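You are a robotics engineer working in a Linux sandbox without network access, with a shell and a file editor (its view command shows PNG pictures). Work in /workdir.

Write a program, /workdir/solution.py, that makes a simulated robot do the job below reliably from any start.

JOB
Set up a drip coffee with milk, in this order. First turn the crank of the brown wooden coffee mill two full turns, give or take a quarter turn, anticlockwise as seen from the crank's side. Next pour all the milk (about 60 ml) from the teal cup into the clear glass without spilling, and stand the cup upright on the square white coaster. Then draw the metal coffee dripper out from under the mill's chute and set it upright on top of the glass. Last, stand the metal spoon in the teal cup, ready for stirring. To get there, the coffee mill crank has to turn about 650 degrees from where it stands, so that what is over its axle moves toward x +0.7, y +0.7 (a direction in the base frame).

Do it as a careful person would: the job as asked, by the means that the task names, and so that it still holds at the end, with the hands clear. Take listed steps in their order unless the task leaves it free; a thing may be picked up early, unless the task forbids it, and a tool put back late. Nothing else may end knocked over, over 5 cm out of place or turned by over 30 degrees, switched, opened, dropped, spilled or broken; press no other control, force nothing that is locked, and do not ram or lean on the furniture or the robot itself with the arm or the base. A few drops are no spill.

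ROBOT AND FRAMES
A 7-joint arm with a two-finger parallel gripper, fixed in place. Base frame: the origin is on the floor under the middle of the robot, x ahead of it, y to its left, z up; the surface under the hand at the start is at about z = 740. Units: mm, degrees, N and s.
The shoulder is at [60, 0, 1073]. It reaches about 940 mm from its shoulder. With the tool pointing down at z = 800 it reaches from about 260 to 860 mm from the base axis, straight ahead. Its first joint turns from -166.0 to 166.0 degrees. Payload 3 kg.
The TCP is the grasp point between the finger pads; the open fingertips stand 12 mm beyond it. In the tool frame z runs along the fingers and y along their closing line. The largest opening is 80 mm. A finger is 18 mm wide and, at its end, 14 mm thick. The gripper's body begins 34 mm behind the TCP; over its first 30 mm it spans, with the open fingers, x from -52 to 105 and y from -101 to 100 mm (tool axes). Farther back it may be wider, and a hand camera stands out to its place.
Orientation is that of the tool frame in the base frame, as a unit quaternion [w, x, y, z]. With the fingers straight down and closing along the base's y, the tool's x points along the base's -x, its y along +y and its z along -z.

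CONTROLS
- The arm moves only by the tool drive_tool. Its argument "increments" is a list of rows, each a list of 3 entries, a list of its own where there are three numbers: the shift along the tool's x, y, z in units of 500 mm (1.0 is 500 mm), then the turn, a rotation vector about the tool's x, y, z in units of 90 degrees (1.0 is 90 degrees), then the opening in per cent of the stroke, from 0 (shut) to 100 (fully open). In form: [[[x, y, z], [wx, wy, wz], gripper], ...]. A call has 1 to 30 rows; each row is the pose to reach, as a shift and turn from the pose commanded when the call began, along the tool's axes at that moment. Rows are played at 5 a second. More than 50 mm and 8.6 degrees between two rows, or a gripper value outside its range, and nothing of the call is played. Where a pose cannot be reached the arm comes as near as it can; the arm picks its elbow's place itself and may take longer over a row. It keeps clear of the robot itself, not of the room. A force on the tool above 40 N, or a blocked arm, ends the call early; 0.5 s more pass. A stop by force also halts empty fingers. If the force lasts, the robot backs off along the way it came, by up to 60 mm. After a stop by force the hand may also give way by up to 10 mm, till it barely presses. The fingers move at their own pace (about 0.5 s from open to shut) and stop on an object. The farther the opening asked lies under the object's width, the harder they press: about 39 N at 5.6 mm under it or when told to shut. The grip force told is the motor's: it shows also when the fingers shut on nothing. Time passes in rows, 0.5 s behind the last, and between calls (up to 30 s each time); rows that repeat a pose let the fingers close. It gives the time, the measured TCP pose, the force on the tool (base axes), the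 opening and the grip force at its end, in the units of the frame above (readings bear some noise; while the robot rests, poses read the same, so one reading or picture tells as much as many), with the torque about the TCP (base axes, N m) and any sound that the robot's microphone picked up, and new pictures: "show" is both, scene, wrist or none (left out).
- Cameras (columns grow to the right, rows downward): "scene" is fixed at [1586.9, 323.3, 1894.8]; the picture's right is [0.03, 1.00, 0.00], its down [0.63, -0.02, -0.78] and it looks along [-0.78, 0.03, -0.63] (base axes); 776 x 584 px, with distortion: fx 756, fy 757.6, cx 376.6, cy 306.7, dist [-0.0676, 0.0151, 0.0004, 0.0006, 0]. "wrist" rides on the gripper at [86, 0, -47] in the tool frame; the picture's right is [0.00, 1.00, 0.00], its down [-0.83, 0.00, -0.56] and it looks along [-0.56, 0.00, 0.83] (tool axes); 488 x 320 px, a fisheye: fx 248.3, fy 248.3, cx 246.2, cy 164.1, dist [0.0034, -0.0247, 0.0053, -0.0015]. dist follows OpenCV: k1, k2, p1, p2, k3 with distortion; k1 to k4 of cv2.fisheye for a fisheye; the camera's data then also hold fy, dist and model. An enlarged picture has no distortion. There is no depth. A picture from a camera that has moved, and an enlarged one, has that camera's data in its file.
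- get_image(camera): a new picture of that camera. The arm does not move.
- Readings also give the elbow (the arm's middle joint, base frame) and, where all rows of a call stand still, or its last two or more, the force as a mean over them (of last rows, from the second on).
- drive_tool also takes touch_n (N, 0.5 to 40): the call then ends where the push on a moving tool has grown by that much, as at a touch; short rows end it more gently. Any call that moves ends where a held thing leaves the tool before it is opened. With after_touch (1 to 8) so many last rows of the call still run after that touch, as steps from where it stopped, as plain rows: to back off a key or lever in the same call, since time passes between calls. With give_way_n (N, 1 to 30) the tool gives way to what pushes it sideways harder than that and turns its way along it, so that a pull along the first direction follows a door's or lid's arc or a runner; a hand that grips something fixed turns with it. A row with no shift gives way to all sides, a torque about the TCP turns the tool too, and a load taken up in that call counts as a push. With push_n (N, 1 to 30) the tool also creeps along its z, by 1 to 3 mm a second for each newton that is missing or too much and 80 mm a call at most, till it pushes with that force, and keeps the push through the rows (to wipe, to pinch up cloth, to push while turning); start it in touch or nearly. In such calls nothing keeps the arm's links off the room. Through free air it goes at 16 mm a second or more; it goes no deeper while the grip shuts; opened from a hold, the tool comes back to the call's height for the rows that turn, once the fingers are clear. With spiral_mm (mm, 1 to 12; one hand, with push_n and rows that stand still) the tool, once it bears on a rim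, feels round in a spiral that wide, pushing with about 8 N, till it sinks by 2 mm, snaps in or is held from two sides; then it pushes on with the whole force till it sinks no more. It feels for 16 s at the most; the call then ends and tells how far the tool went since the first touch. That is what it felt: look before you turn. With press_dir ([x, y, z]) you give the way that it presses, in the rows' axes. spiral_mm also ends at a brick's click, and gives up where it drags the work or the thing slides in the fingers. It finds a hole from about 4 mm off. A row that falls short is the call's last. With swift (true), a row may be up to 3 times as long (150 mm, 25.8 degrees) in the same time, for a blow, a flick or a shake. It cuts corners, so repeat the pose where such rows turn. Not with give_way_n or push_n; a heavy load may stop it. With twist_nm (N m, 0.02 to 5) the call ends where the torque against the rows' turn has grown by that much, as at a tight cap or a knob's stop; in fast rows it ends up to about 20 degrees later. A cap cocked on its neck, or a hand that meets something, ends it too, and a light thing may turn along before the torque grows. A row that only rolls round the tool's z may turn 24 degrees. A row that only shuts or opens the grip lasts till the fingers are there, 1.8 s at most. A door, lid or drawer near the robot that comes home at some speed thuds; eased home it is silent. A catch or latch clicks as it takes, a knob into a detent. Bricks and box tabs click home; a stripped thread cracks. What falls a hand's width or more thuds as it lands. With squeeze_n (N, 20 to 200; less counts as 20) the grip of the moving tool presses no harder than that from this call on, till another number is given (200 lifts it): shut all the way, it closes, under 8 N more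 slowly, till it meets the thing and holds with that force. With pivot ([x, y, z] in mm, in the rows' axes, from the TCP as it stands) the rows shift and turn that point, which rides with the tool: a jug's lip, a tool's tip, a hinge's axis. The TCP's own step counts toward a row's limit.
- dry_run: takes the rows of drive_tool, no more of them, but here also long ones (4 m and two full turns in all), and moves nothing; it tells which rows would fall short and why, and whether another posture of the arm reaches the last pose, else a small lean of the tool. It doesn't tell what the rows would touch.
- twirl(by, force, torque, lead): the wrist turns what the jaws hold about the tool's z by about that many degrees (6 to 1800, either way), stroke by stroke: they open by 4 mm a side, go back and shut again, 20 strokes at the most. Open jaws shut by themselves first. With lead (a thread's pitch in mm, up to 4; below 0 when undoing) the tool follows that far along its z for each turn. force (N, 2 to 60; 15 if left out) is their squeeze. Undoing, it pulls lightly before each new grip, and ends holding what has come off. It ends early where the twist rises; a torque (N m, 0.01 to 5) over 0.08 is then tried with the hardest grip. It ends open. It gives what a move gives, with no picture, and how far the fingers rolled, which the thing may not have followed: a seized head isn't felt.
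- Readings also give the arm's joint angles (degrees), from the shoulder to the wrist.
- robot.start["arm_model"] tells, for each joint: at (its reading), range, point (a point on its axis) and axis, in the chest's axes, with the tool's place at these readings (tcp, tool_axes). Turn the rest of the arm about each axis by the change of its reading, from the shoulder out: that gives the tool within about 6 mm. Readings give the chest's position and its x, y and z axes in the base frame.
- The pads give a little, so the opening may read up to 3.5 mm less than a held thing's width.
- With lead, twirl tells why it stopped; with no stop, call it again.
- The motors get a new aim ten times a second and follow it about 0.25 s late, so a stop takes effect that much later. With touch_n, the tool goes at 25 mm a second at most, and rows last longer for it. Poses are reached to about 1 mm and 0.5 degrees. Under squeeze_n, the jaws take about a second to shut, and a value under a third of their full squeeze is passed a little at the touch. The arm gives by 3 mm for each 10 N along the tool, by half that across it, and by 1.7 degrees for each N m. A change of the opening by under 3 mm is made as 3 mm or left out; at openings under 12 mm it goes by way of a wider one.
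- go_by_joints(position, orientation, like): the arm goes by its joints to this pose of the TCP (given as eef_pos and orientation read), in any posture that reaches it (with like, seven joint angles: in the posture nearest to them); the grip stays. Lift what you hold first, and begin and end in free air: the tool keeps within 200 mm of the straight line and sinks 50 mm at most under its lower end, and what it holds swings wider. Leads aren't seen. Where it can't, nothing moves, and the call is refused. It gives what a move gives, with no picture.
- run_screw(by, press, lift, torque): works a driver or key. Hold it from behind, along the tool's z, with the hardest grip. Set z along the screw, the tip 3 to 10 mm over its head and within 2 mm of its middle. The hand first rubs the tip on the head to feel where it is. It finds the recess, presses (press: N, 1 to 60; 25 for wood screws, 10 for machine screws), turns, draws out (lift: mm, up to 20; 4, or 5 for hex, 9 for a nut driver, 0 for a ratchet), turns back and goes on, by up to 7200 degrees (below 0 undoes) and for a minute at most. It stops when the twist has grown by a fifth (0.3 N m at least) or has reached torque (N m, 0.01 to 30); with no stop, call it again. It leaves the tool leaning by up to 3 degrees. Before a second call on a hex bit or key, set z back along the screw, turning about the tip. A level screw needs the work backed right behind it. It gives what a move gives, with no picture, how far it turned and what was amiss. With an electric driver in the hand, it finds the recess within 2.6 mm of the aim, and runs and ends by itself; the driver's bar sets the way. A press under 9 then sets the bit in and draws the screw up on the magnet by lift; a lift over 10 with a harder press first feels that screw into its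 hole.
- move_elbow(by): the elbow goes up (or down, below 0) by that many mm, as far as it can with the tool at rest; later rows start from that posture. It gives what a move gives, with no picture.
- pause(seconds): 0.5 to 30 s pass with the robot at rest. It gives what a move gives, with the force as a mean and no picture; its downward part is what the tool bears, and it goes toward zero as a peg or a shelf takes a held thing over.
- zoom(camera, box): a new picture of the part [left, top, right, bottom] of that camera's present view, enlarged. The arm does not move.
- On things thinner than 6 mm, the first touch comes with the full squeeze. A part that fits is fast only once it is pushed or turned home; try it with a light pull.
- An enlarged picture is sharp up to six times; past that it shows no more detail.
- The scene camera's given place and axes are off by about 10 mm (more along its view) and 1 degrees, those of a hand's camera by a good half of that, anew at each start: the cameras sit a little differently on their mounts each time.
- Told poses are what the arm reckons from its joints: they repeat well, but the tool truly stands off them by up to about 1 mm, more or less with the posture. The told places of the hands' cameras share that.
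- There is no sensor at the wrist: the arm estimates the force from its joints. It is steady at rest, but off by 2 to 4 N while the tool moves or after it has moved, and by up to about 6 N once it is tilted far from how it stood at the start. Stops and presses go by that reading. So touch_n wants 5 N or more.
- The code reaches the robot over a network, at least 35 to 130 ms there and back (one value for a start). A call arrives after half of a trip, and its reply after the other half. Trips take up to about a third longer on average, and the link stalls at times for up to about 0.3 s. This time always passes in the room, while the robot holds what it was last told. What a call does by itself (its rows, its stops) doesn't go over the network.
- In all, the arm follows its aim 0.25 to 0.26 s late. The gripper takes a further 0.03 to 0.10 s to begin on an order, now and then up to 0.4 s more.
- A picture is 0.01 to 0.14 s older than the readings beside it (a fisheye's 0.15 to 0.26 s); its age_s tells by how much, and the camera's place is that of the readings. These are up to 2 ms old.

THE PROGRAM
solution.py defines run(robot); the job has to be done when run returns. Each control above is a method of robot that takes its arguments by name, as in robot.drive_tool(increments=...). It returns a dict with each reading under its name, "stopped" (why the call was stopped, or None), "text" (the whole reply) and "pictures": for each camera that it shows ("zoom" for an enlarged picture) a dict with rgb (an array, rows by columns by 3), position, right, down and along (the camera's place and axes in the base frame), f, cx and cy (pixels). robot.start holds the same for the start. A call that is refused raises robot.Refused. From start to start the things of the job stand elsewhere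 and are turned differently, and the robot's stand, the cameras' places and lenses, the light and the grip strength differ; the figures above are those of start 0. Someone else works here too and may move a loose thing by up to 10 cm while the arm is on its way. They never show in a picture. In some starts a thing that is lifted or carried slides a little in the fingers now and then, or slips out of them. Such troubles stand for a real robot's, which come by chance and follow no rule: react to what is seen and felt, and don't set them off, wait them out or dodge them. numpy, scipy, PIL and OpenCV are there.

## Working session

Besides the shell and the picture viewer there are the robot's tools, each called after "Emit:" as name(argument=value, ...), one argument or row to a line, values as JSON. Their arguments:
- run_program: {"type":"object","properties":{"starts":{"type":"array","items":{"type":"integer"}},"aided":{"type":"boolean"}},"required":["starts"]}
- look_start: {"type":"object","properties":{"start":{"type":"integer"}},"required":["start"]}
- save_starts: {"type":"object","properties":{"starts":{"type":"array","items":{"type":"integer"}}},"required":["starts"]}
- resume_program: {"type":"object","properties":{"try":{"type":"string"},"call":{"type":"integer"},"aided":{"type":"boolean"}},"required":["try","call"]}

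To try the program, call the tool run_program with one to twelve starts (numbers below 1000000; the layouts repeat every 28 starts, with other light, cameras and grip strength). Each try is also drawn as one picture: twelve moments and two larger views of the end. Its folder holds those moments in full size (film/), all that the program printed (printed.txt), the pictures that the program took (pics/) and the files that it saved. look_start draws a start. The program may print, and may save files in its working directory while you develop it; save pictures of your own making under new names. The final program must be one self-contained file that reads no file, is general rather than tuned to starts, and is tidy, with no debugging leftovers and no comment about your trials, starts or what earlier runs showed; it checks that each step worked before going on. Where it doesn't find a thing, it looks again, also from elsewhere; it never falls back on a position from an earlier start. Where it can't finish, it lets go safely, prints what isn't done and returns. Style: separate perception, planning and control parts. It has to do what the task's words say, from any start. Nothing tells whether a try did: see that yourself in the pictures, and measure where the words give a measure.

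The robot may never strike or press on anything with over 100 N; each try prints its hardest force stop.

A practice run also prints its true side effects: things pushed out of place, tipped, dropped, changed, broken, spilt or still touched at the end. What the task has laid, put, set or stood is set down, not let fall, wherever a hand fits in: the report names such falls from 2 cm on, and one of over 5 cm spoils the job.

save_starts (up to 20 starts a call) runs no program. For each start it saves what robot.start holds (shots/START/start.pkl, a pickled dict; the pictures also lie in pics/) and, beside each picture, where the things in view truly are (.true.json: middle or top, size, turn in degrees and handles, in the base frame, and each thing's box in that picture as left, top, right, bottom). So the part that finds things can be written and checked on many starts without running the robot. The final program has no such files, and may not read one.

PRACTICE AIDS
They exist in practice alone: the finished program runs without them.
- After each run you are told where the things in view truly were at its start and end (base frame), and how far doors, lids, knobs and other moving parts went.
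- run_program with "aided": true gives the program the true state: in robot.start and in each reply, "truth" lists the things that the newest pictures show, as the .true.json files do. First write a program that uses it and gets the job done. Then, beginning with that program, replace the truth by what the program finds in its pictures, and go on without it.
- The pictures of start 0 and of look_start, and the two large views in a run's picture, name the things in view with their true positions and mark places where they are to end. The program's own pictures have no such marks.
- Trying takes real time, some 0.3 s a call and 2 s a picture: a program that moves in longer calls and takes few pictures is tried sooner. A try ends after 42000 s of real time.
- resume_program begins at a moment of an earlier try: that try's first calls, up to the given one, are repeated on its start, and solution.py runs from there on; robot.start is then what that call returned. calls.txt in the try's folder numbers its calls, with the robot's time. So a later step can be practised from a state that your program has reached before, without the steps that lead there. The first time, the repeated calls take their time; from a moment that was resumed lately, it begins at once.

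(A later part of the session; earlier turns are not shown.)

```bash
cd /workdir; cat src/d_control.py
```

```text
# ======================================================================================
# Control
# ======================================================================================

class Arm:
    """The robot's controls in terms of poses."""

    def __init__(self, robot):
        self.robot = robot
        self.read(robot.start)
        self.goal, self.opening = self.pose, OPEN

    def read(self, reply):
        self.pose = shift(reply['eef_pos'])
        self.pose[:3, :3] = Rotation.from_quat(np.roll(reply['orientation'], -1)).as_matrix()
        self.joints, self.width = np.array(reply['joint angles']), reply['width']
        return reply

    def drive(self, poses, **options):
        """Play the poses as rows; tells why the arm stopped early, if it did."""
        for chunk in np.array_split(poses, (len(poses) + 21) // 22):
            steps = inverse(self.goal) @ chunk
            shifts, turns = steps[:, :3, 3] / 500, Rotation.from_matrix(steps[:, :3, :3]).as_rotvec(degrees=True) / 90
            rows = [[*row, 100 * self.opening / OPEN] for row in zip(shifts.tolist(), turns.tolist())]
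            reply = self.read(self.robot.drive_tool(increments=rows, **options))
            length, angle = apart(self.pose, chunk[-1])
            if reply['stopped'] or length > 12 or angle > 5:
                self.goal = self.pose
                return reply['stopped'] or 'the arm fell short'
            self.goal = chunk[-1]
        return None

    def move(self, way, step=20, step_angle=7, smooth=False, **options):
        """Along the way, halting briefly at its corners unless it is smooth."""
        poses = []
        for start, end in zip([self.goal, *way], way):
            if max(apart(start, end)) > 0.05:
                poses += list(resample(np.array([[start, end]]), step, step_angle)[0]) + ([] if smooth else [end])
        stop = self.drive(np.array(poses), **options) if poses else None
        if stop:
            raise Trouble(stop)

    def feel(self, pose, step):
        """Toward the pose; tells whether the tool touched something on the way."""
        stop = self.drive(resample(np.array([[self.goal, pose]]), step, 7)[0], touch_n=6)
        if stop and 'left' in stop:
            raise Trouble(stop)
        return stop is not None

    def jaws(self, opening, squeeze=200):
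        self.opening = opening
        self.drive(np.array([self.goal, self.goal]), squeeze_n=squeeze)

    def go_by_joints(self, pose, joints):
        quaternion = np.roll(Rotation.from_matrix(pose[:3, :3]).as_quat(), 1)
        reply = self.read(self.robot.go_by_joints(position=pose[:3, 3].tolist(), orientation=quaternion.tolist(),
                                                  like=joints.tolist()))
        self.goal = self.pose if reply['stopped'] else pose
        if reply['stopped']:
            raise Trouble(reply['stopped'])

    def raise_elbow(self):
        with suppress(self.robot.Refused):
            self.read(self.robot.move_elbow(by=200))

    def wait(self, seconds):
        self.read(self.robot.pause(seconds=seconds))


class Skills:
    """Getting about, looking, taking and setting down; each raises Trouble where it goes wrong."""

    def __init__(self, robot):
        self.robot, self.arm = robot, Arm(robot)
        self.scene = Scene(View(robot.start['pictures']['wrist'], self.arm.pose, OPEN, np.eye(4)))
        self.planner = Planner(Kinematics(robot.start), self.scene)
        self.held, self.grip = None, np.eye(4)
        self.setbacks = 0       # in a row

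    def here(self):
        return [Route(0, self.grip, self.arm.goal, self.arm.joints, [], None, None)]

    def is_low(self):
        return self.arm.goal[2, 3] < HOVER - 65

    def rise(self):
        """Empty-handed up to the hovering height."""
        if self.is_low():
            self.arm.move(self.planner.first(self.planner.rise(self.here(), self.arm.opening), 'rise').side[0])

    def hover(self, pose, joints):
        """To a high pose in the posture given, by way of folded postures if need be; tells whether it got there."""
        self.rise()
        direct = [[]] if self.planner.sweep(self.arm.joints, joints) < 2 else []
        for stations in direct + [self.planner.detour(self.arm.joints, joints)]:
            with suppress(self.robot.Refused):
                for station in (*stations, (pose, joints)):
                    self.arm.go_by_joints(*station)
                return True
        return False

    # ---- looking ---------------------------------------------------------------------

    def picture(self, target=None, radius=0):
        """A wrist picture at rest, enlarged on the ball round the target if there is one."""
        self.arm.wait(0.5)
        box = None if target is None else self.scene.window(self.arm.pose, target, radius)
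        if box is None:
            picture = self.robot.get_image(camera='wrist')['pictures']['wrist']
        else:
            picture = self.robot.zoom(camera='wrist', box=box)['pictures']['zoom']
        return View(picture, self.arm.pose, self.arm.width, self.scene.mount)

    def views_of(self, target, distance, sides, radius=None, screens=()):
        """Pictures from sides given as (swing, elevation); after a setback, from somewhere else."""
        views, aside = [], 20 * ((self.setbacks + 1) % 3 - 1)
        for swing, elevation in sides:
            stations = self.planner.viewpoints(target, distance, swing + aside, elevation, screens)
            if not any(self.hover(*station) for station in islice(stations, 6)):
                raise NoWay('there is no place to look from')
            views.append(self.picture(target, radius) if radius else self.picture())
        return views

    def look_for(self, name):
        """Find a thing afresh from high up, from other sides and farther round if need be; gives the views."""
        self.scene.seen.discard(name)
        for radius, sides in ((120, ((-25, 64), (25, 86))), (220, ((55, 62), (-55, 72), (0, 100))),
                              (400, ((0, 55), (-90, 75), (90, 75)))):
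            views = self.views_of(self.scene.top(name), 280 + radius, sides, radius + 60, self.scene.opaque(name))
            if self.scene.find(name, views, radius):
                return views
        raise Trouble(f'the {name} is not to be seen')

    def check_hold(self):
        """Update how the held thing sits in the fingers; tells how far it has slid."""
        before, self.grip = self.grip, self.scene.grip_on(self.held, self.picture(), self.grip)
        return apart(before, self.grip)[0]

    def glance(self, name):
        """Update a thing's place from where the hand is; tells whether it is seen."""
        if self.held:
            self.check_hold()
        view = self.picture(self.scene.top(name), 140)
        if self.held:
            view.blank(moved(self.arm.pose @ inverse(self.grip), thing_balls(self.held)) + [0, 0, 0, 3])
        return self.scene.find(name, [view], 110)

    def confirm(self, name, tolerance):
        """Look that a thing is still about where the plan has it."""
        before = self.scene.at[name]
        if not self.glance(name):
            if self.held:
                routes = self.planner.lift(self.here(), self.held, 130)
                self.carry(self.planner.first(routes, 'look from higher up').legs[0])
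                self.glance(name)
            raise Trouble(f'the {name} is not where it was')
        if displacement(name, before, self.scene.at[name]) > tolerance:
            raise Trouble(f'the {name} has been moved')

    # ---- taking and setting down -------------------------------------------------------

    def grips(self, name):
        return abs(self.arm.width - WIDTH[name]) < 7

    def go_in(self, name, routes):
        """Along the way in of the best route that the arm can begin, to short of its grasp; gives that route."""
        for i in range(5):
            route = self.planner.first(routes[i:], f'take the {name}')
            (before, beside, above), joints = route.side
            if self.hover(above, joints):
                self.arm.jaws(OPENING[name])
                self.arm.move([beside, before])
                return route
        raise Trouble(f'the arm finds no way to the {name}')

    def take(self, name, routes):
        """Go in, aiming anew twice from close by, close on the thing and lift it; gives the route taken."""
        route = self.go_in(name, routes)
        planned, before = self.scene.at[name], route.side[0][0]
        halfway = (before + route.grasp) / 2
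        for start, end, tolerance in ((before, halfway, 20), (halfway, route.grasp, 8)):
            self.confirm(name, tolerance)
            start, end = self.scene.at[name] @ inverse(planned) @ [start, end]
            self.arm.move([start])
            if self.arm.feel(end, 5) and apart(self.arm.pose, end)[0] > 4:
                raise Trouble(f'the fingers met something short of the {name}')
        self.scene.seen.discard(name)
        self.arm.jaws(0)
        if not self.grips(name):
            raise Trouble(f'the fingers missed the {name}')
        self.held, self.grip = name, route.grip
        grasp = self.arm.goal
        self.carry([route.legs[0][0] @ inverse(route.grasp) @ grasp])
        if self.check_hold() > 8:
            self.arm.feel(grasp, 1.5)
            self.let_go()
            raise Trouble(f'the {name} has slid in the fingers')
        return route

    def let_go(self):
        self.scene.at[self.held] = self.arm.pose @ inverse(self.grip)
        self.arm.jaws(OPENING[self.held])
        self.held, self.grip = None, np.eye(4)

    def carry(self, way):
        self.arm.move(way, step=20, step_angle=5)
        if not self.grips(self.held):
            raise Trouble(f'the {self.held} has slipped')

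    def deliver(self, routes, to, tolerances=(20, 12)):
        """Carry the held thing to another, aiming anew after each leg that has a tolerance; gives the last leg."""
        route = self.planner.first(routes, f'bring the {self.held} to the {to}')
        planned = self.scene.top(to)

        def aimed(leg):
            return list(shift(self.scene.top(to) - planned) @ leg @ inverse(route.grip) @ self.grip)
        for leg, tolerance in zip_longest(route.legs[:-1], tolerances):
            self.carry(aimed(leg))
            if tolerance:
                self.confirm(to, tolerance)
        return aimed(route.legs[-1])

    def put(self, way, looks_right=lambda: True):
        """Lower the held thing till it stands, let go and draw back."""
        (down, away), over, name = way, self.arm.goal, self.held
        touched = self.arm.feel(shift(12 * Z) @ down, 5) or self.arm.feel(shift(-8 * Z) @ down, 1.5)
        if not touched or self.arm.pose[2, 3] - down[2, 3] > 18 or not looks_right():
            self.carry([over])
            raise Trouble(f'the {name} did not come down where it should')
        self.let_go()
        self.arm.move([self.arm.goal @ inverse(down) @ away], step=15)

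    def put_aside(self, route=None):
        """Set the held thing on the bare table: by the last legs of the route, or else near by."""
        if route is None:
            route = self.planner.first(self.planner.put_aside(self.here(), self.held), f'put the {self.held} aside')
        across, down = (leg @ inverse(route.grip) @ self.grip for leg in route.legs[-2:])
        self.carry(across)
        self.put(down)

    def recover(self, keep_hold):
        """After trouble, get to where a step can begin: with a sound hold, or with the hand empty and clear."""
        self.arm.raise_elbow()
        self.arm.wait(0.5)
        if self.held and not self.grips(self.held):
            pose = self.arm.pose @ inverse(self.grip)
            self.scene.at[self.held] = standing([*pose[:2, 3], TABLE], bearing(pose[:3, 0]))
            self.held, self.grip = None, np.eye(4)
        if self.held:
            if not keep_hold:
                self.put_aside()
        elif self.is_low():
            if self.arm.opening == 0 and self.arm.width > 3:
                self.arm.jaws(min(OPEN, self.arm.width + 16))
            for route in self.planner.back_off(self.here(), self.arm.opening)[:1]:
                self.arm.move(route.legs[0], step=15)


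class Barista(Skills):
    """The steps of the job.  A step looks first and acts if there is need, so that doing it again checks it."""
    CRANK_TURN, CRANK_SLACK = 690, 30

    def __init__(self, robot):
        super().__init__(robot)
        self.crank_start = self.crank_angle = self.empty_cup_views = None
        self.surveyed = self.ground = self.poured = self.spilt = self.spoon_in_cup = False

    def undone(self):
        """What is still to do, in order, as (words, step)."""
        steps = [('find the things', self.survey, self.surveyed),
                 ('turn the crank', self.grind, self.ground),
                 ('pour the milk', self.empty_cup, self.poured),
                 ('stand the cup on the coaster', self.empty_cup, self.scene.stands_on('cup', 'coaster', 16)),
                 ('set the dripper on the glass', self.cap_glass, self.scene.stands_on('dripper', 'glass', 8)),
                 ('stand the spoon in the cup', self.stand_spoon, self.spoon_in_cup)]
        return [(words, step) for words, step, done in steps if not done]

    def work(self):
        """Go on with the first step that is not done, till all are or there is no getting on."""
        keep_hold = True
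        for _ in range(30):
            if self.spoon_in_cup or self.setbacks == 6:
                break
            words, step = self.undone()[0]
            try:
                if self.setbacks:
                    self.recover(keep_hold)
                step()
                self.setbacks = 0
            except (Trouble, self.robot.Refused) as trouble:
                print(f'While trying to {words}: {trouble}')
                self.setbacks += 1
                keep_hold = self.setbacks % 3 > 0 and not isinstance(trouble, NoWay)

    def stand_clear(self):
        try:
            self.recover(keep_hold=False)
            self.rise()
        except (Trouble, self.robot.Refused) as trouble:
            print(f'While standing clear: {trouble}')

    def holds(self, name):
        """Whether the hand holds that thing; any other is put aside."""
        if self.held not in (None, name):
            self.put_aside()
        return self.held == name

    def survey(self):
        """Look round from where the scene camera aims, then over the tall things seen."""
        camera, shoulder = self.robot.start['pictures']['scene'], self.planner.kinematics.shoulder
        eye, sight = np.array(camera['position']), np.array(camera['along'])
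        middle = self.planner.outward(eye + sight * (TABLE - eye[2]) / sight[2])
        foot, views = np.array([*shoulder[:2], TABLE + 50]), []

        def overlook(*stations):
            for azimuth, reach, swing, elevation in stations:
                with suppress(NoWay):
                    views.extend(self.views_of(foot + reach * heading(azimuth), 480, [(swing, elevation)]))
        overlook((middle - 11, 560, -35, 60), (middle, 450, 180, 104), (middle + 11, 540, 35, 86))
        for aside, swing in ((33, 40), (60, -40), (90, 25), (120, -25)):
            overlook((middle + aside, 560, 20, 62), (middle - aside, 540, -20, 74))
            if self.scene.sketch(views, foot):
                spots = [pose[:3, 3] - foot for pose in self.scene.at.values()]
                azimuths = [wrap(bearing(spot) - middle) + middle for spot in spots]
                low, mid, high = np.linspace(min(azimuths) - 15, max(azimuths) + 15, 3)
                reach = np.linalg.norm(spots, axis=1).mean()
                overlook((low, reach - 80, swing, 72), (low, reach + 150, -swing, 58), (mid, reach + 200, swing, 56),
                         (high, reach + 150, swing, 58), (high, reach - 80, -swing, 72), (mid, reach - 100, 0, 92))
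                self.surveyed = self.scene.sketch(views, foot) and self.scene.survey(views)
                if self.surveyed:
                    return
        raise Trouble('not all things are to be seen')

    def look_at_mill(self):
        """Update the mill's place and the crank's angle, which counts on over whole turns; gives the views."""
        target = carry(self.scene.at['mill'], np.array([-40, 0, 140.0]))
        along_axle = (wrap(bearing(self.scene.at['mill'][:3, 0]) - self.planner.outward(target)), 52)
        for radius, swing, sides in ((110, 45, ((40, 55), (0, 104), (-50, 62))),
                                     (250, 180, ((60, 70), (0, 60), (-60, 80)))):
            views = self.views_of(target, 230 + radius, (*sides, along_axle), radius + 30)
            angle = self.scene.find_mill(views, radius, swing)
            if angle is not None:
                expected = angle if self.crank_angle is None else self.crank_angle
                self.crank_angle = expected + wrap(angle - expected)
                return views
        raise Trouble('the mill and its crank are not to be seen')

    def grind(self):
        views = self.look_at_mill()
        if self.crank_start is None:
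            self.crank_start = self.crank_angle
        self.ground = self.crank_angle - self.crank_start > self.CRANK_TURN - self.CRANK_SLACK
        if self.ground:
            self.scene.at['dripper'] = self.scene.at['mill'] @ shift(UNDER_CHUTE)
            return
        self.go_in('knob', self.planner.take_knob(self.crank_angle))
        view = self.picture()
        angles = [self.scene.find_crank(some, self.crank_angle) for some in ([view], views + 3 * [view])]
        if None in angles:
            raise Trouble('the knob is not where it was')
        try:
            self.turn_crank(angles[1], self.crank_start + self.CRANK_TURN)
        finally:
            self.arm.jaws(OPENING['knob'])
            self.arm.move([self.planner.off_knob(self.arm.goal)])

    def turn_crank(self, start, end):
        for i, (poses, pinch, angle) in enumerate(self.planner.strokes(start, end)):
            if i == 0 and self.arm.feel(poses[0], 5):
                raise Trouble('the fingers met something short of the knob')
            self.arm.jaws(OPENING['knob'])
            self.arm.move(poses[:1], smooth=True)
            self.arm.jaws(0 if pinch else WIDTH['knob'] + 2.5, squeeze=20)
            if pinch and abs(self.arm.width - WIDTH['knob']) > 4:
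                raise Trouble('the fingers missed the knob')
            self.arm.move(poses[1:], smooth=True)
            self.crank_angle, self.scene.at['crank'] = angle, crank_pose(self.scene.at['mill'], angle)

    def empty_cup(self):
        """Pour the milk and stand the cup on the coaster."""
        plan, scene = self.planner, self.scene
        if not self.holds('cup'):
            self.look_for('coaster')
            views = self.look_for('cup')
            self.poured = self.poured and not scene.shows_milk('cup', views)
            if not self.poured:
                self.look_for('glass')
            elif scene.stands_on('cup', 'coaster', 16):
                return
            routes = plan.take_round('cup')
            self.take('cup', plan.set_on(routes, 'cup', 'coaster') if self.poured else plan.pour(routes))
        if not self.poured:
            self.pour(self.deliver(plan.pour(self.here()), 'glass'))
        self.put(self.deliver(plan.set_on(self.here(), 'cup', 'coaster'), 'coaster'))

    def pour(self, way):
        """Tip the cup slowly, let it drain and tip it back the same way."""
        brink = self.arm.goal
        try:
            self.arm.move(way, step=10, step_angle=2, smooth=True)
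            self.arm.wait(3)
            self.poured = True
        finally:
            passed = [pose for pose in way if apart(pose, brink)[1] < apart(self.arm.goal, brink)[1]]
            self.arm.move(passed[::-1] + [brink], step=15, step_angle=5, smooth=True)
        self.arm.raise_elbow()

    def cap_glass(self):
        """Draw the dripper out, stand it on the table to take it from above, and set it on the glass."""
        plan = self.planner
        if not self.holds('dripper'):
            self.look_for('dripper')
            if self.scene.stands_on('dripper', 'glass', 8):
                return
            self.spilt = not self.scene.shows_milk('glass', self.look_for('glass'))
            if plan.sheltered():
                self.look_for('spoon')
                self.put_aside(self.take('dripper', plan.draw_out(plan.take_sheltered_dripper())))
                return
            self.take('dripper', plan.set_on(plan.take_round('dripper'), 'dripper', 'glass'))
        if aim(self.grip)[1] < 20:
            self.put_aside(plan.first(plan.draw_out(self.here()), 'put the dripper aside'))
        else:
            self.put(self.deliver(plan.set_on(self.here(), 'dripper', 'glass'), 'glass'))

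    def stand_spoon(self):
        """Where the hand has no room at the handle's end, the spoon is first laid elsewhere."""
        plan, scene = self.planner, self.scene
        if not self.holds('spoon'):
            views = self.look_for('cup')
            if not scene.left_at_cup('spoon'):
                self.empty_cup_views = views
            elif scene.shows_spoon_in_cup(views, self.empty_cup_views):
                self.spoon_in_cup = True
                self.look_for('dripper')
                return
            if not scene.stands_on('cup', 'coaster', 16):
                return
            self.look_for('spoon')
            routes = plan.stand_spoon(plan.take_spoon_by_end())
            cost = routes[0].cost if routes else np.inf
            parking = plan.park_spoon(plan.take_spoon_anyhow()) if cost > 12 else []
            if parking and parking[0].cost < cost - 2:
                self.put_aside(self.take('spoon', parking))
                return
            self.take('spoon', routes)
        self.put(self.deliver(plan.stand_spoon(self.here()), 'cup', [20]), lambda: scene.shows_cup(self.picture()))


def run(robot):
    barista = Barista(robot)
    barista.work()
    barista.stand_clear()
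    faults = [f'Not done: {words}' for words, _ in barista.undone()] + ['No milk was seen in the glass'] * barista.spilt
    print('\n'.join(faults) or 'The drip coffee is set up')
```

```bash
cd /workdir; cat src/c_plan.py
```

```text
# ======================================================================================
# Planning
# ======================================================================================

HOVER = TABLE + 390     # height from which the arm may change its posture freely
LIFTS = (125, 235)      # heights at which a thing is carried: over the cup, or over the mill
OVER = 22.0             # height over its place from which a thing is set down
TOO_COSTLY = 70.0       # a route that costs more comes too near things or the arm's limits
OPEN = 80.0
OPENING = {'cup': OPEN, 'dripper': OPEN, 'spoon': 32.0, 'knob': 36.0}
WIDTH = {'cup': 68, 'dripper': 62, 'spoon': 10, 'knob': 20}

# The knob is fixed to the crank and the mill is loose, so the hand either rolls along with the
# knob (pinch) or lets it turn between the fingers.  Rolls are about the axle, at the stroke's
# start and end; the lean is toward the mill.  They keep the hand and its camera off the mill.
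Stroke = namedtuple('Stroke', 'start end rolls lean pinch')
STROKES = [Stroke(0, 45, (72, 27), 25, True), Stroke(45, 70, (68, 43), 32, True),
           Stroke(70, 90, (63, 43), 32, True), Stroke(90, 110, (60, 40), 32, True),
           Stroke(110, 185, (48, 54), 34, False), Stroke(185, 230, (60, 15), 28, True),
           Stroke(230, 295, (75, 10), 22, True), Stroke(295, 360, (50, 50), 20, False)]

Route = namedtuple('Route', 'cost grip pose joints legs side grasp')


class Kinematics:
    """The arm's geometry, for many postures at a time."""

    def __init__(self, start):
        model = start['arm_model']
        axes, origin = np.array(start['chest axes']).T, np.array(start['chest position'])
        self.rest, self.limits = np.array(model['at']), np.array(model['range'])
        self.points = np.array(model['point']) @ axes.T + origin
        self.axes = unit(np.array(model['axis']) @ axes.T)
        self.skews = [np.cross(np.eye(3), axis) for axis in self.axes]
        self.tcp = axes @ model['tcp'] + origin
        self.tool_axes = Rotation.from_matrix(axes @ np.array(model['tool_axes']).T).as_matrix()
        self.shoulder = self.points[0]

    def forward(self, joints):
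        """Place and axes of the tool, and each joint's place and axis."""
        axes, offset = np.tile(np.eye(3), (len(joints), 1, 1)), np.zeros((len(joints), 3))
        places, directions = [], []
        for j, skew in enumerate(self.skews):
            places.append(axes @ self.points[j] + offset)
            directions.append(axes @ self.axes[j])
            angle = np.radians(joints[:, j] - self.rest[j])[:, None, None]
            axes = axes @ (np.eye(3) + np.sin(angle) * skew + (1 - np.cos(angle)) * (skew @ skew))
            offset = places[-1] - axes @ self.points[j]
        return axes @ self.tcp + offset, axes @ self.tool_axes, np.stack(places, 1), np.stack(directions, 1)

    def poses(self, joints):
        poses = np.tile(np.eye(4), (len(joints), 1, 1))
        poses[:, :3, 3], poses[:, :3, :3] = self.forward(joints)[:2]
        return poses

    def forearm_balls(self, joints):
        """From the wrist to the elbow; toward the wrist the forearm bulges to one side."""
        _, _, places, directions = self.forward(joints)
        spans = np.stack([places[:, 3] - places[:, 5], -directions[:, 4], directions[:, 5]], 1)
        table = np.array([(share, 0, 0, 60) for share in np.linspace(0, 1, 5)]
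                         + [(0, 0, 82, 52), (0, 55, 92, 34), (0, 110, 85, 34), (0, 160, 45, 48)])
        return np.dstack([places[:, 5, None] + table[:, :3] @ spans, np.tile(table[:, 3], (len(joints), 1))])

    def follow(self, poses, joints, rounds=4, relax=0):
        """Least joint motion toward the poses, as the arm moves; relaxing also shuns joint limits."""
        middle, half = self.limits.mean(1), np.diff(self.limits)[:, 0] / 2
        for i in range(relax + rounds):
            tcp, axes, places, directions = self.forward(joints)
            error = np.c_[(poses[:, :3, 3] - tcp) / 400,
                          Rotation.from_matrix(poses[:, :3, :3] @ np.swapaxes(axes, 1, 2)).as_rotvec()]
            slope = np.concatenate([np.cross(directions, tcp[:, None] - places) / 400, directions], 2)
            slope_t = np.swapaxes(slope, 1, 2)
            ease = np.zeros((len(joints), 7, 1))
            if i < relax:
                ease[..., 0] = -0.3 * ((joints - middle) / half) ** 5
                ease[:, 2, 0] -= 0.15 * np.radians(joints[:, 2])
            pull = np.linalg.solve(slope_t @ slope + 3e-4 * np.eye(6), error[..., None] - slope_t @ ease)
            change = np.degrees(ease + slope @ pull)[..., 0]
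            joints = np.clip(joints + change / np.maximum(1, np.abs(change).max(1, keepdims=True) / 25), *self.limits.T)
        return joints, 400 * np.linalg.norm(error, axis=1)

    def strain(self, joints):
        """Cost of postures near a joint's limit, stretched, bent back or with the elbow aside."""
        room = np.minimum(joints - self.limits[:, 0], self.limits[:, 1] - joints)
        near = np.maximum(0, 1 - room / [45, 20, 60, 12, 20, 20, 20])
        awkward = np.c_[50 - joints[:, 3], -37 - joints[:, 1], np.abs(joints[:, 2]) - 55]
        return 5 * (near ** 2).sum(1) + ((np.maximum(0, awkward) / [12, 6, 12]) ** 2).sum(1)

    def postures(self, pose):
        """A few unlike postures that reach the pose."""
        seeds = np.array([[bearing(pose[:3, 3] - self.shoulder) + side, 15, -side, 115, forearm, 75, wrist]
                          for side in (-25, 25) for forearm in (-120, 0, 120) for wrist in (-160, -45, 70)])
        joints, error = self.follow(np.tile(pose, (len(seeds), 1, 1)), seeds, rounds=6, relax=24)
        found = []
        for i in np.argsort(self.strain(joints) + np.abs(joints[:, 2]) / 100):
            if error[i] < 1 and all(np.abs(joints[i] - other).max() > 40 for other in found):
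                found.append(joints[i])
        return found[:3]


class Planner:
    """Chooses grips and ways by trying many, leg by leg, against the arm's reach and the room."""

    def __init__(self, kinematics, scene):
        self.kinematics, self.scene = kinematics, scene

    def outward(self, point):
        return bearing(point - self.kinematics.shoulder)

    def gap(self, spheres, name):
        local = carry(np.float32(inverse(self.scene.at[name])), spheres[..., :3])
        return np.min([(distance_to(solid, local) - spheres[..., 3]).min(-1) for solid in SOLIDS[name]], 0)

    def leeway(self, spots, name):
        """Distance from spots on the table to the things other than the one named."""
        spheres = np.insert(spots + 2 * Z, 3, 0, axis=-1)[..., None, :]
        return np.min([self.gap(spheres, other) for other in self.scene.at if other != name], 0)

    def footing(self, spots, name):
        return np.minimum(self.scene.room.footing(spots), self.leeway(spots, name))

    def crowding(self, spheres, without):
        """Cost of coming near anything, for n ways with their balls at (n, m, 4)."""
        spheres = np.float32(spheres)
        centres, radii = spheres[..., :3], spheres[..., 3]
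        gaps = np.array([(centres[..., 2] - TABLE - radii).min(1)]
                        + [self.gap(spheres, name) for name in self.scene.at if name not in without])
        cost = (4 * np.maximum(0, 1 - gaps / 20) ** 2 + 20 * np.maximum(0, 1 - gaps / 4) ** 2).sum(0)
        loose = (self.scene.room.gap(centres) - radii).min(1) if self.scene.room else np.inf
        return cost + 6 * np.clip(1 - loose / 30, 0, 3) ** 2 + np.where(gaps.min(0) < -1, np.inf, 0)

    def extend(self, routes, ways, opening=OPEN, held=None, without=(), side=False, keep=16):
        """Add a leg to each route in every way that ways(route) yields, and keep the best.

        A side leg is a way out from the route's present pose, which the route does not go on from.
        """
        options = [(route, list(way), penalty) for route in routes for way, penalty in ways(route)]
        if not options:
            return []
        paths = resample(np.array([[route.pose] + way for route, way, _ in options]), 35, 12)
        joints = np.array([route.joints for route, _, _ in options])
        costs = np.array([route.cost + penalty for route, _, penalty in options], float)
        strain, forearms = np.zeros(len(options)), []
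        for poses in np.swapaxes(paths, 0, 1):
            after, error = self.kinematics.follow(poses, joints)
            stride = np.abs(after - joints).max(1)
            costs += np.where(error > 2, np.inf, stride / 150 + np.maximum(0, stride - 20) / 4)
            joints, strain = after, np.maximum(strain, self.kinematics.strain(after))
            forearms.append(self.kinematics.forearm_balls(after))
        forearms = np.stack(forearms, 1)
        costs += strain
        load = thing_balls(held) if held else np.zeros((0, 4))
        grips = np.array([[route.grip] for route, _, _ in options])
        starts = np.array([[route.pose] for route, _, _ in options])
        # Only near a leg's ends and down at the table may the hand come close to things.
        away = np.min([apart(paths, starts)[0], apart(paths, paths[:, -1:])[0], paths[..., 2, 3] - TABLE - 15], 0)
        berths = np.clip(away / 10, 0, 7)
        for chunk in np.array_split(np.flatnonzero(np.isfinite(costs)), len(options) // 64 + 1):
            if len(chunk):
                hand = moved(paths[chunk], hand_balls(opening))
                hand[..., 3] += berths[chunk, :, None]
                loads = moved(paths[chunk] @ inverse(grips[chunk]), load)
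                if held:        # best carried over the table
                    costs[chunk] += 8 * (self.scene.room.footing(loads[..., :3]) == 0).mean((1, 2))
                spheres = np.concatenate([hand, loads, forearms[chunk, :, :1]], 2)
                costs[chunk] += self.cramping(spheres.reshape(len(chunk), -1, 4))
                spheres = np.concatenate([spheres, forearms[chunk] + [0, 0, 0, 6]], 2)
                costs[chunk] += self.crowding(spheres.reshape(len(chunk), -1, 4), (*without, held))
        best = {}
        for i in np.argsort(costs):
            if not np.isfinite(costs[i]) or len(best) == keep:
                break
            route, way, _ = options[i]
            if side:
                route = route._replace(cost=costs[i], side=(way, joints[i]))
            else:
                route = route._replace(cost=costs[i], pose=way[-1], joints=joints[i], legs=route.legs + [way])
            best.setdefault((route.pose.round(1).tobytes(), tuple(np.round(route.joints[[2, 4, 6]] / 90))), route)
        return list(best.values())

    def cramping(self, spheres):
        """Cost of coming near the arm's own column."""
        offset = spheres[..., :3] - self.kinematics.shoulder
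        offset[..., 2] = np.maximum(offset[..., 2] - 30, 0)
        gap = (np.linalg.norm(offset, axis=-1) - spheres[..., 3]).min(1) - 90
        return 10 * np.maximum(0, 1 - gap / 40) ** 2

    # ---- legs that all things share --------------------------------------------------

    @staticmethod
    def first(routes, purpose):
        if not routes or routes[0].cost > TOO_COSTLY:
            raise NoWay(f'no clear way to {purpose}')
        return routes[0]

    def reach(self, name, grasps, back):
        """Routes that begin at the grasps (pose of the thing, grip, penalty), each with its way in."""
        routes = [Route(penalty, grip, thing @ grip, joints, [], None, thing @ grip) for thing, grip, penalty in grasps
                  for joints in self.kinematics.postures(thing @ grip)]
        return self.extend(routes, lambda route: self.ways_up(route.pose @ shift(-back * Z)), OPENING[name],
                           without=[name], side=True, keep=24)

    @staticmethod
    def ways_up(low):
        """Ways between a low pose and the hovering height, straight or stepping aside first."""
        azimuth, pitch = aim(low)
        asides = [(0, 0, 0), (0, 0, 20), (40, 0, 0), (20, -35, 20), (35, -70, 0), (35, -70, 30), (60, -140, 0)]
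        for swing, aside, back in asides + [(-swing, -aside, back) for swing, aside, back in asides if swing]:
            beside = low[:3, 3] + aside * heading(azimuth + 90) - back * heading(azimuth)
            swung = standing(beside, swing) @ shift(-low[:3, 3]) @ low
            for steeper in {0, np.clip(pitch, 60, 120) - pitch}:
                above = shift(Z * max(0, HOVER - low[2, 3])) @ swung @ turn(Y, -steeper)
                yield [low, swung if aside or back else low, above], abs(swing) / 80 + np.hypot(aside, back) / 70

    def touched(self, route, opening):
        """The things that the hand is at already."""
        return [name for name in self.scene.at if self.gap(moved(route.pose, hand_balls(opening)), name) < 0]

    def back_off(self, routes, opening):
        """The empty hand out of whatever it is at, best the way that it came."""
        def ways(route):
            for up, back, penalty in ((12, 60, 0), (0, 50, 1), (35, 35, 2), (60, 0, 4)):
                yield [shift(up * Z) @ route.pose @ shift(-back * Z)], penalty
        return self.extend(routes, ways, opening, without=self.touched(routes[0], opening))

    def rise(self, routes, opening):
        """From wherever the empty hand is to the hovering height, in many more ways."""
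        def ways(route):
            yield from self.ways_up(route.pose)
            pitch = aim(route.pose)[1]
            for first, swing, steeper in product((30, 120), (0, -50, 50), {0, np.clip(pitch, 60, 120) - pitch}):
                for aside in [0 * Z, *(130 * heading(np.arange(0, 360, 45)))]:
                    spot = route.pose[:3, 3] * [1, 1, 0] + aside + Z * max(HOVER - 50, route.pose[2, 3])
                    above = standing(spot, swing) @ shift(-route.pose[:3, 3]) @ route.pose @ turn(Y, -steeper)
                    yield [route.pose, shift(first * Z) @ route.pose, above], 0.5 + abs(swing) / 80 + any(aside)
        return self.extend(routes, ways, opening, without=self.touched(routes[0], opening), side=True, keep=1)

    def sweep(self, start, end):
        """Cost of going from one posture to another by the joints."""
        postures = np.linspace(start, end, 20)
        hand = moved(self.kinematics.poses(postures), hand_balls(OPEN)).reshape(1, -1, 4)
        forearm = self.kinematics.forearm_balls(postures).reshape(1, -1, 4)
        return (self.crowding(np.hstack([hand, forearm]), ()) + self.cramping(hand))[0]

    def detour(self, start, end):
        """Poses and postures between two postures, folded up high and round the column."""
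        azimuths = [self.outward(pose[:3, 3]) for pose in self.kinematics.poses(np.array([start, end]))]
        folded = [[azimuth, -15, 0, 120, 0, 70, np.clip(joints[6], -120, 60)]
                  for azimuth, joints in zip(azimuths, (start, end))]
        postures = np.linspace(*folded, int(abs(azimuths[1] - azimuths[0]) / 60) + 2)
        return list(zip(self.kinematics.poses(postures), postures))
< truncated lines 252-257 >
...where(flipped, 180 - elevation - steeper, elevation + steeper)
        sights = heading(azimuths) * np.cos(np.radians(slopes))[:, None] - Z * np.sin(np.radians(slopes))[:, None]
        shown = unhidden(target - distance * sights[:, None], target + ring(30, 0, 12)[0], screens).mean(1)
        for i in np.argsort(np.abs(aside) / 20 + np.abs(steeper) / 6 + 2.5 * flipped - 16 * shown):
            eye = target - distance * sights[i]
            pose = tool_pose(eye, azimuths[i] + 180, 180 - slopes[i] - CAMERA_TILT) @ shift(-CAMERA_PLACE)
            pose = shift(sights[i] * max(0, HOVER - 60 - pose[2, 3]) / sights[i, 2]) @ pose
            for joints in self.kinematics.postures(pose)[:1]:
                if self.kinematics.strain(joints[None])[0] + self.sweep(joints, joints) < 1.5:
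                    yield pose, joints

    def take_round(self, name):
        """Take the cup or the dripper from the side and above, just under its rim."""
        spot, top = self.scene.at[name][:3, 3], SOLIDS[name][0].top
        grasps = [(standing(spot, self.outward(spot) + swing), tool_pose([-short, 0, top - 15], 0, pitch),
                   abs(swing) / 100 + penalty)
                  for swing in range(-100, 101, 20) for pitch, short, penalty in ((52, 3, 0), (40, 6, 1), (66, 0, 0.5))]
        return self.lift(self.reach(name, grasps, 75), name)

    def lift(self, routes, name, height=25):
        def ways(route):
            for back in (0, 20, 40):
                yield [shift(height * Z - back * heading(aim(route.pose)[0])) @ route.pose], back / 20
        return self.extend(routes, ways, WIDTH[name], name, keep=30)

    @staticmethod
    def transfers(route, goals, lifts):
        """Ways for the held thing from where it is to each goal (pose, penalty): up, across, down."""
        thing = route.pose @ inverse(route.grip)
        for goal, penalty in goals:
            for lift in lifts:
                height = max(thing[2, 3], goal[2, 3], TABLE + lift)
                way = [shift(Z * (height - end[2, 3])) @ end for end in (thing, goal)] + [goal]
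                yield [pose @ route.grip for pose in way], penalty + lift / 100

    @staticmethod
    def facing(route, point, azimuth):
        """Upright pose of the held thing at the point, with the fingers toward the azimuth."""
        return standing(point, azimuth - aim(route.grip)[0])

    def bring(self, routes, name, to):
        """To high up and just short of another thing, which the wrist camera then sees past the held one."""
        spot = self.scene.top(to) * [1, 1, 0] + Z * (TABLE + LIFTS[0])

        def ways(route):
            goals = [(self.facing(route, spot - 110 * heading(azimuth), azimuth), 0)
                     for azimuth in self.outward(spot) + np.arange(-150, 151, 25)]
            return self.transfers(route, goals, LIFTS)
        return self.extend(routes, ways, WIDTH[name], name, keep=70)

    def set_on(self, routes, name, on):
        """Legs: to where the other thing is seen from afar; from near by; to just over it; down and away."""
        spot = self.scene.top(on)

        def nearer(route):
            azimuth = aim(route.pose)[0]
            goals = [(self.facing(route, spot - 60 * heading(azimuth + swing) + height * Z, azimuth + swing),
                      abs(swing) / 100 + height / 60) for swing in (0, -25, 25) for height in (30, 120)]
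            return self.transfers(route, goals, (0,))

        def over(route):
            return self.transfers(route, [(self.facing(route, spot + OVER * Z, aim(route.pose)[0]), 0)], (0,))
        routes = self.extend(self.bring(routes, name, on), nearer, WIDTH[name], name, keep=70)
        return self.leave(self.extend(routes, over, WIDTH[name], name), name, on)

    def leave(self, routes, name, *others, sink=OVER, keep=16):
        def ways(route):
            down = shift(-sink * Z) @ route.pose
            yield [down, shift(15 * Z) @ down @ shift(-50 * Z)], 0
        return self.extend(routes, ways, OPENING[name], without=[name, *others], keep=keep)

    def put_aside(self, routes, name):
        """Legs: to over bare table near by; down and away."""
        under = (routes[0].pose @ inverse(routes[0].grip))[:3, 3] * [1, 1, 0] + TABLE * Z
        spots = disc(under, 300, 35)
        spots = spots[self.footing(spots, name) > {'spoon': 85, 'dripper': 60, 'cup': 50}[name]]

        def ways(route):
            azimuth = aim(route.pose)[0]
            goals = [(self.facing(route, spot + OVER * Z, azimuth + swing), np.linalg.norm(spot - under) / 150)
                     for spot in spots for swing in (0, -45, 45)]
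            return self.transfers(route, goals, LIFTS[:1])
        return self.leave(self.extend(routes, ways, WIDTH[name], name), name)

    def foresee(self, routes, name, sequel):
        """Of routes that put a thing aside, the one after which the sequel goes best."""
        now, tried, rated = self.scene.at[name], [], []
        for route in routes:
            place = route.legs[-1][0] @ inverse(route.grip)
            if any(displacement(name, place, other) < 24 for other in tried):
                continue
            if len(tried) == 14 or (rated and route.cost + 5 > min(other.cost for other in rated)):
                break
            tried.append(place)
            self.scene.at[name] = place
            rated += [route._replace(cost=risen.cost + after.cost)
                      for risen in self.rise([route], OPENING[name]) for after in sequel()[:1]]
        self.scene.at[name] = now
        return sorted(rated, key=lambda route: route.cost)

    # ---- the crank -----------------------------------------------------------------

    def strokes(self, start, end):
        """Poses of each stroke from one crank angle to another, and whether it pinches the knob."""
        mill = self.scene.at['mill']
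        while start < end:
            stroke = next(stroke for stroke in STROKES if stroke.start <= start % 360 < stroke.end)
            offset = start - start % 360
            stop = min(end, offset + stroke.end)
            poses = []
            for angle in np.linspace(start, stop, int((stop - start) / 5) + 2):
                roll = np.interp(angle - offset, [stroke.start, stroke.end], stroke.rolls)
                knob = carry(crank_pose(np.eye(4), angle), np.array([KNOB.low[0] + 10, 0, CRANK_RADIUS]))
                poses.append(mill @ shift(knob) @ turn(X, roll) @ tool_pose([0, 0, 0], 0, 90 - stroke.lean) @ shift(-Z))
            yield poses, stroke.pinch, stop
            start = stop

    def off_knob(self, pose):
        """The pose drawn back square to the axle."""
        axle = self.scene.at['mill'][:3, 0]
        return shift(-70 * unit(pose[:3, 2] - axle * (axle @ pose[:3, 2]))) @ pose

    def take_knob(self, angle):
        """Routes onto the knob, from postures that can also make a whole turn."""
        poses = [pose for stroke, _, _ in self.strokes(angle, angle + 360) for pose in (stroke[0], stroke[-1])]
        routes = [Route(0, np.eye(4), poses[0], joints, [], None, poses[0])
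                  for joints in self.kinematics.postures(poses[0])]
        routes = self.extend(routes, lambda route: self.ways_up(self.off_knob(route.pose)), OPENING['knob'],
                             without=['crank'], side=True)
        return self.extend(routes, lambda route: [(poses, 0)], OPENING['knob'], without=['crank', 'mill'])

    # ---- the cup -------------------------------------------------------------------

    def pour(self, routes):
        """Legs: to near the glass; to the brink, with the lip over it; on about the lip till the cup is empty."""
        mouth = self.scene.top('glass')
        taper = np.degrees(np.arctan2(CUP.top_radius - CUP.bottom_radius, CUP.top))

        def tipped(route, azimuth, off, tilt):
            height = max(12, 8 + 28 * np.tan(np.radians(90 - taper - tilt)))
            spin = turn(Z, aim(route.pose)[0] - aim(route.grip)[0] - azimuth)
            return (standing(mouth, azimuth) @ shift([-8, off, height]) @ turn(Y, tilt)
                    @ shift([-CUP.top_radius, 0, -CUP.top]) @ spin @ route.grip)

        def ways(route):
            for aside, off in product((0, -18, 18, -36, 36), (0, -9, 9)):
                way = [tipped(route, aim(route.pose)[0] + aside, off, tilt) for tilt in (40, 50, 60, 70, 80, 92, 105)]
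                yield way, abs(aside) / 40 + abs(off) / 8
        return [route._replace(legs=route.legs[:-1] + [route.legs[-1][:1], route.legs[-1][1:]])
                for route in self.extend(self.bring(routes, 'cup', 'glass'), ways, WIDTH['cup'], 'cup')]

    # ---- the dripper ---------------------------------------------------------------

    def sheltered(self):
        """Whether the dripper stands under the mill's head."""
        local = carry(inverse(self.scene.at['mill']), self.scene.at['dripper'][:3, 3])
        return distance_to(MILL_HEAD, local * [1, 1, 0] + Z * MILL_HEAD.low[2]) < DRIPPER.top_radius + 10

    def take_sheltered_dripper(self):
        """With level fingers from the mill's front: the camera passes the head, the hand the flange."""
        spot, inward = self.scene.at['dripper'][:3, 3], bearing(self.scene.at['mill'][:3, 1])
        grasps = [(standing(spot, inward + swing), tool_pose([-short, 0, DRIPPER.top - low], 0, pitch), (short - 8) / 2)
                  for swing in range(-30, 31, 10) for pitch, short, low in ((5, 9, 5), (5, 14, 7), (5, 19, 7))]
        ease_off = shift(10 * Z - 3 * heading(inward))
        return self.extend(self.reach('dripper', grasps, 50), lambda route: [([ease_off @ route.pose], 0)],
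                           WIDTH['dripper'], without=['dripper'], keep=8)

    def draw_out(self, routes):
        """Legs: out from under the head to over bare table; down and away."""
        mill = self.scene.at['mill']
        spots = carry(mill, np.array(list(product(range(-150, 181, 30), (-128, -120, -100, -75, -50, -25), [0.0]))))
        footing, leeway = self.scene.room.footing(spots), self.leeway(spots, 'dripper') - FLANGE.top_radius
        penalties = (np.maximum(0, 50 - footing) / 8 + np.maximum(0, 16 - leeway) / 2
                     + np.linalg.norm(spots - self.scene.at['glass'][:3, 3], axis=1) / 80)

        def ways(route):
            out = shift(-15 * mill[:3, 1]) @ route.pose
            for i, swing in product(np.flatnonzero((footing > 22) & (leeway > 4)), (0, -20, 20, -40, 40)):
                goal = self.facing(route, spots[i] + OVER * Z, aim(route.pose)[0] + swing)
                yield [out, goal @ route.grip], penalties[i]
        routes = self.leave(self.extend(routes, ways, WIDTH['dripper'], 'dripper', keep=120), 'dripper', keep=120)
        return self.foresee(routes, 'dripper', lambda: self.set_on(self.take_round('dripper'), 'dripper', 'glass'))

    # ---- the spoon -----------------------------------------------------------------

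    @staticmethod
    def spoon_grip(along, azimuth, pitch):
        """The fingertips end just over the table."""
        height = 2 + 12 * np.sin(np.radians(pitch)) + 9 * abs(np.cos(np.radians(pitch)))
        return tool_pose([along, 0, height], azimuth, pitch)

    def take_spoon(self, options):
        """Each option is (along, azimuth, pitch, penalty); a part that is off the table may hang lower."""
        spoon = self.scene.at['spoon']
        grasps = [(spoon, self.spoon_grip(along, azimuth, pitch),
                   penalty + 40 * (self.scene.room.footing(carry(spoon, along * X)) == 0))
                  for along, azimuth, pitch, penalty in options]
        return self.lift(self.reach('spoon', grasps, 70), 'spoon')

    def take_spoon_by_end(self):
        """The fingers point toward the bowl, so that they still point down when the bowl does."""
        slants = ((0, 52, 0), (0, 64, 0.5), (0, 76, 1.5), (0, 88, 2.5), (180, 105, 3), (180, 92, 3))
        return self.take_spoon((along, azimuth, pitch, abs(along + 56) / 10 + penalty)
                               for along in (-66, -56, -46) for azimuth, pitch, penalty in slants)

    def take_spoon_anyhow(self):
        return self.take_spoon((along, azimuth, pitch, abs(along) / 100)
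                               for along, azimuth, pitch in product((-66, -40, -15, 15), (0, 180), (52, 70, 90)))

    def park_spoon(self, routes):
        """Legs: to over bare table where the hand has room to take the handle's end; down and away."""
        middle = self.scene.at['spoon'][:3, 3]
        places = np.array([standing([middle[0] + x, middle[1] + y, TABLE], azimuth) for x in range(-300, 301, 25)
                           for y in range(-300, 301, 25) for azimuth in range(0, 360, 20)])
        footing = self.footing(carry(places, np.outer(np.linspace(-70, 70, 6), X)), 'spoon').min(1)
        places, footing = places[footing > 20], footing[footing > 20]
        grip = shift(OVER * Z) @ self.spoon_grip(-56, 0, 52)
        spheres = np.vstack([moved(self.spoon_grip(-56, 0, 52), hand_balls(OPENING['spoon'])[FINGER_BALLS:]),
                             moved(grip, hand_balls(OPENING['spoon'])), thing_balls('spoon') + [0, 0, OVER, 10]])
        spheres = moved(places, spheres)
        length, angle = apart(places, self.scene.at['spoon'])
        costs = self.crowding(spheres, ['spoon']) + self.cramping(spheres) + (length + angle) / 300 + 100 / footing
        goals = []
        for i in np.argsort(costs):
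            if len(goals) == 40 or not np.isfinite(costs[i]):
                break
            place = shift(OVER * Z) @ places[i]
            if all(length > 45 or angle > 30 for length, angle in (apart(place, other) for other, _ in goals)):
                goals.append((place, (costs[i] - costs.min()) / 2))
        routes = self.extend(routes[:10], lambda route: self.transfers(route, goals, (0, 185)),
                             WIDTH['spoon'], 'spoon', keep=150)
        routes = self.leave(routes, 'spoon', keep=150)
        return self.foresee(routes, 'spoon', lambda: self.stand_spoon(self.take_spoon_by_end()))

    def stand_spoon(self, routes):
        """Legs: still level, to high beside the cup; bowl down, to just over it; into it and away."""
        mouth = self.scene.top('cup')

        def beside(route):
            goals = [(standing(mouth + 130 * Z, azimuth) @ shift([-15, aside, 0]), 0)
                     for azimuth in self.outward(mouth) + np.arange(-165, 166, 30) for aside in (-75, 75)]
            return self.transfers(route, goals, (0,))

        def over(route):
            azimuth = aim(route.pose)[0] - aim(route.grip)[0]
            for swing in (0, -25, 25):
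                tip = standing(mouth + OVER * Z, azimuth + swing) @ shift(4 * X) @ turn(Y, 77)
                yield [tip @ shift([-BOWL.high[0], 0, -5]) @ route.grip], abs(swing) / 100
        routes = self.extend(routes, beside, WIDTH['spoon'], 'spoon', keep=40)
        return self.leave(self.extend(routes, over, WIDTH['spoon'], 'spoon'), 'spoon', sink=CUP.top + OVER - 4)
```

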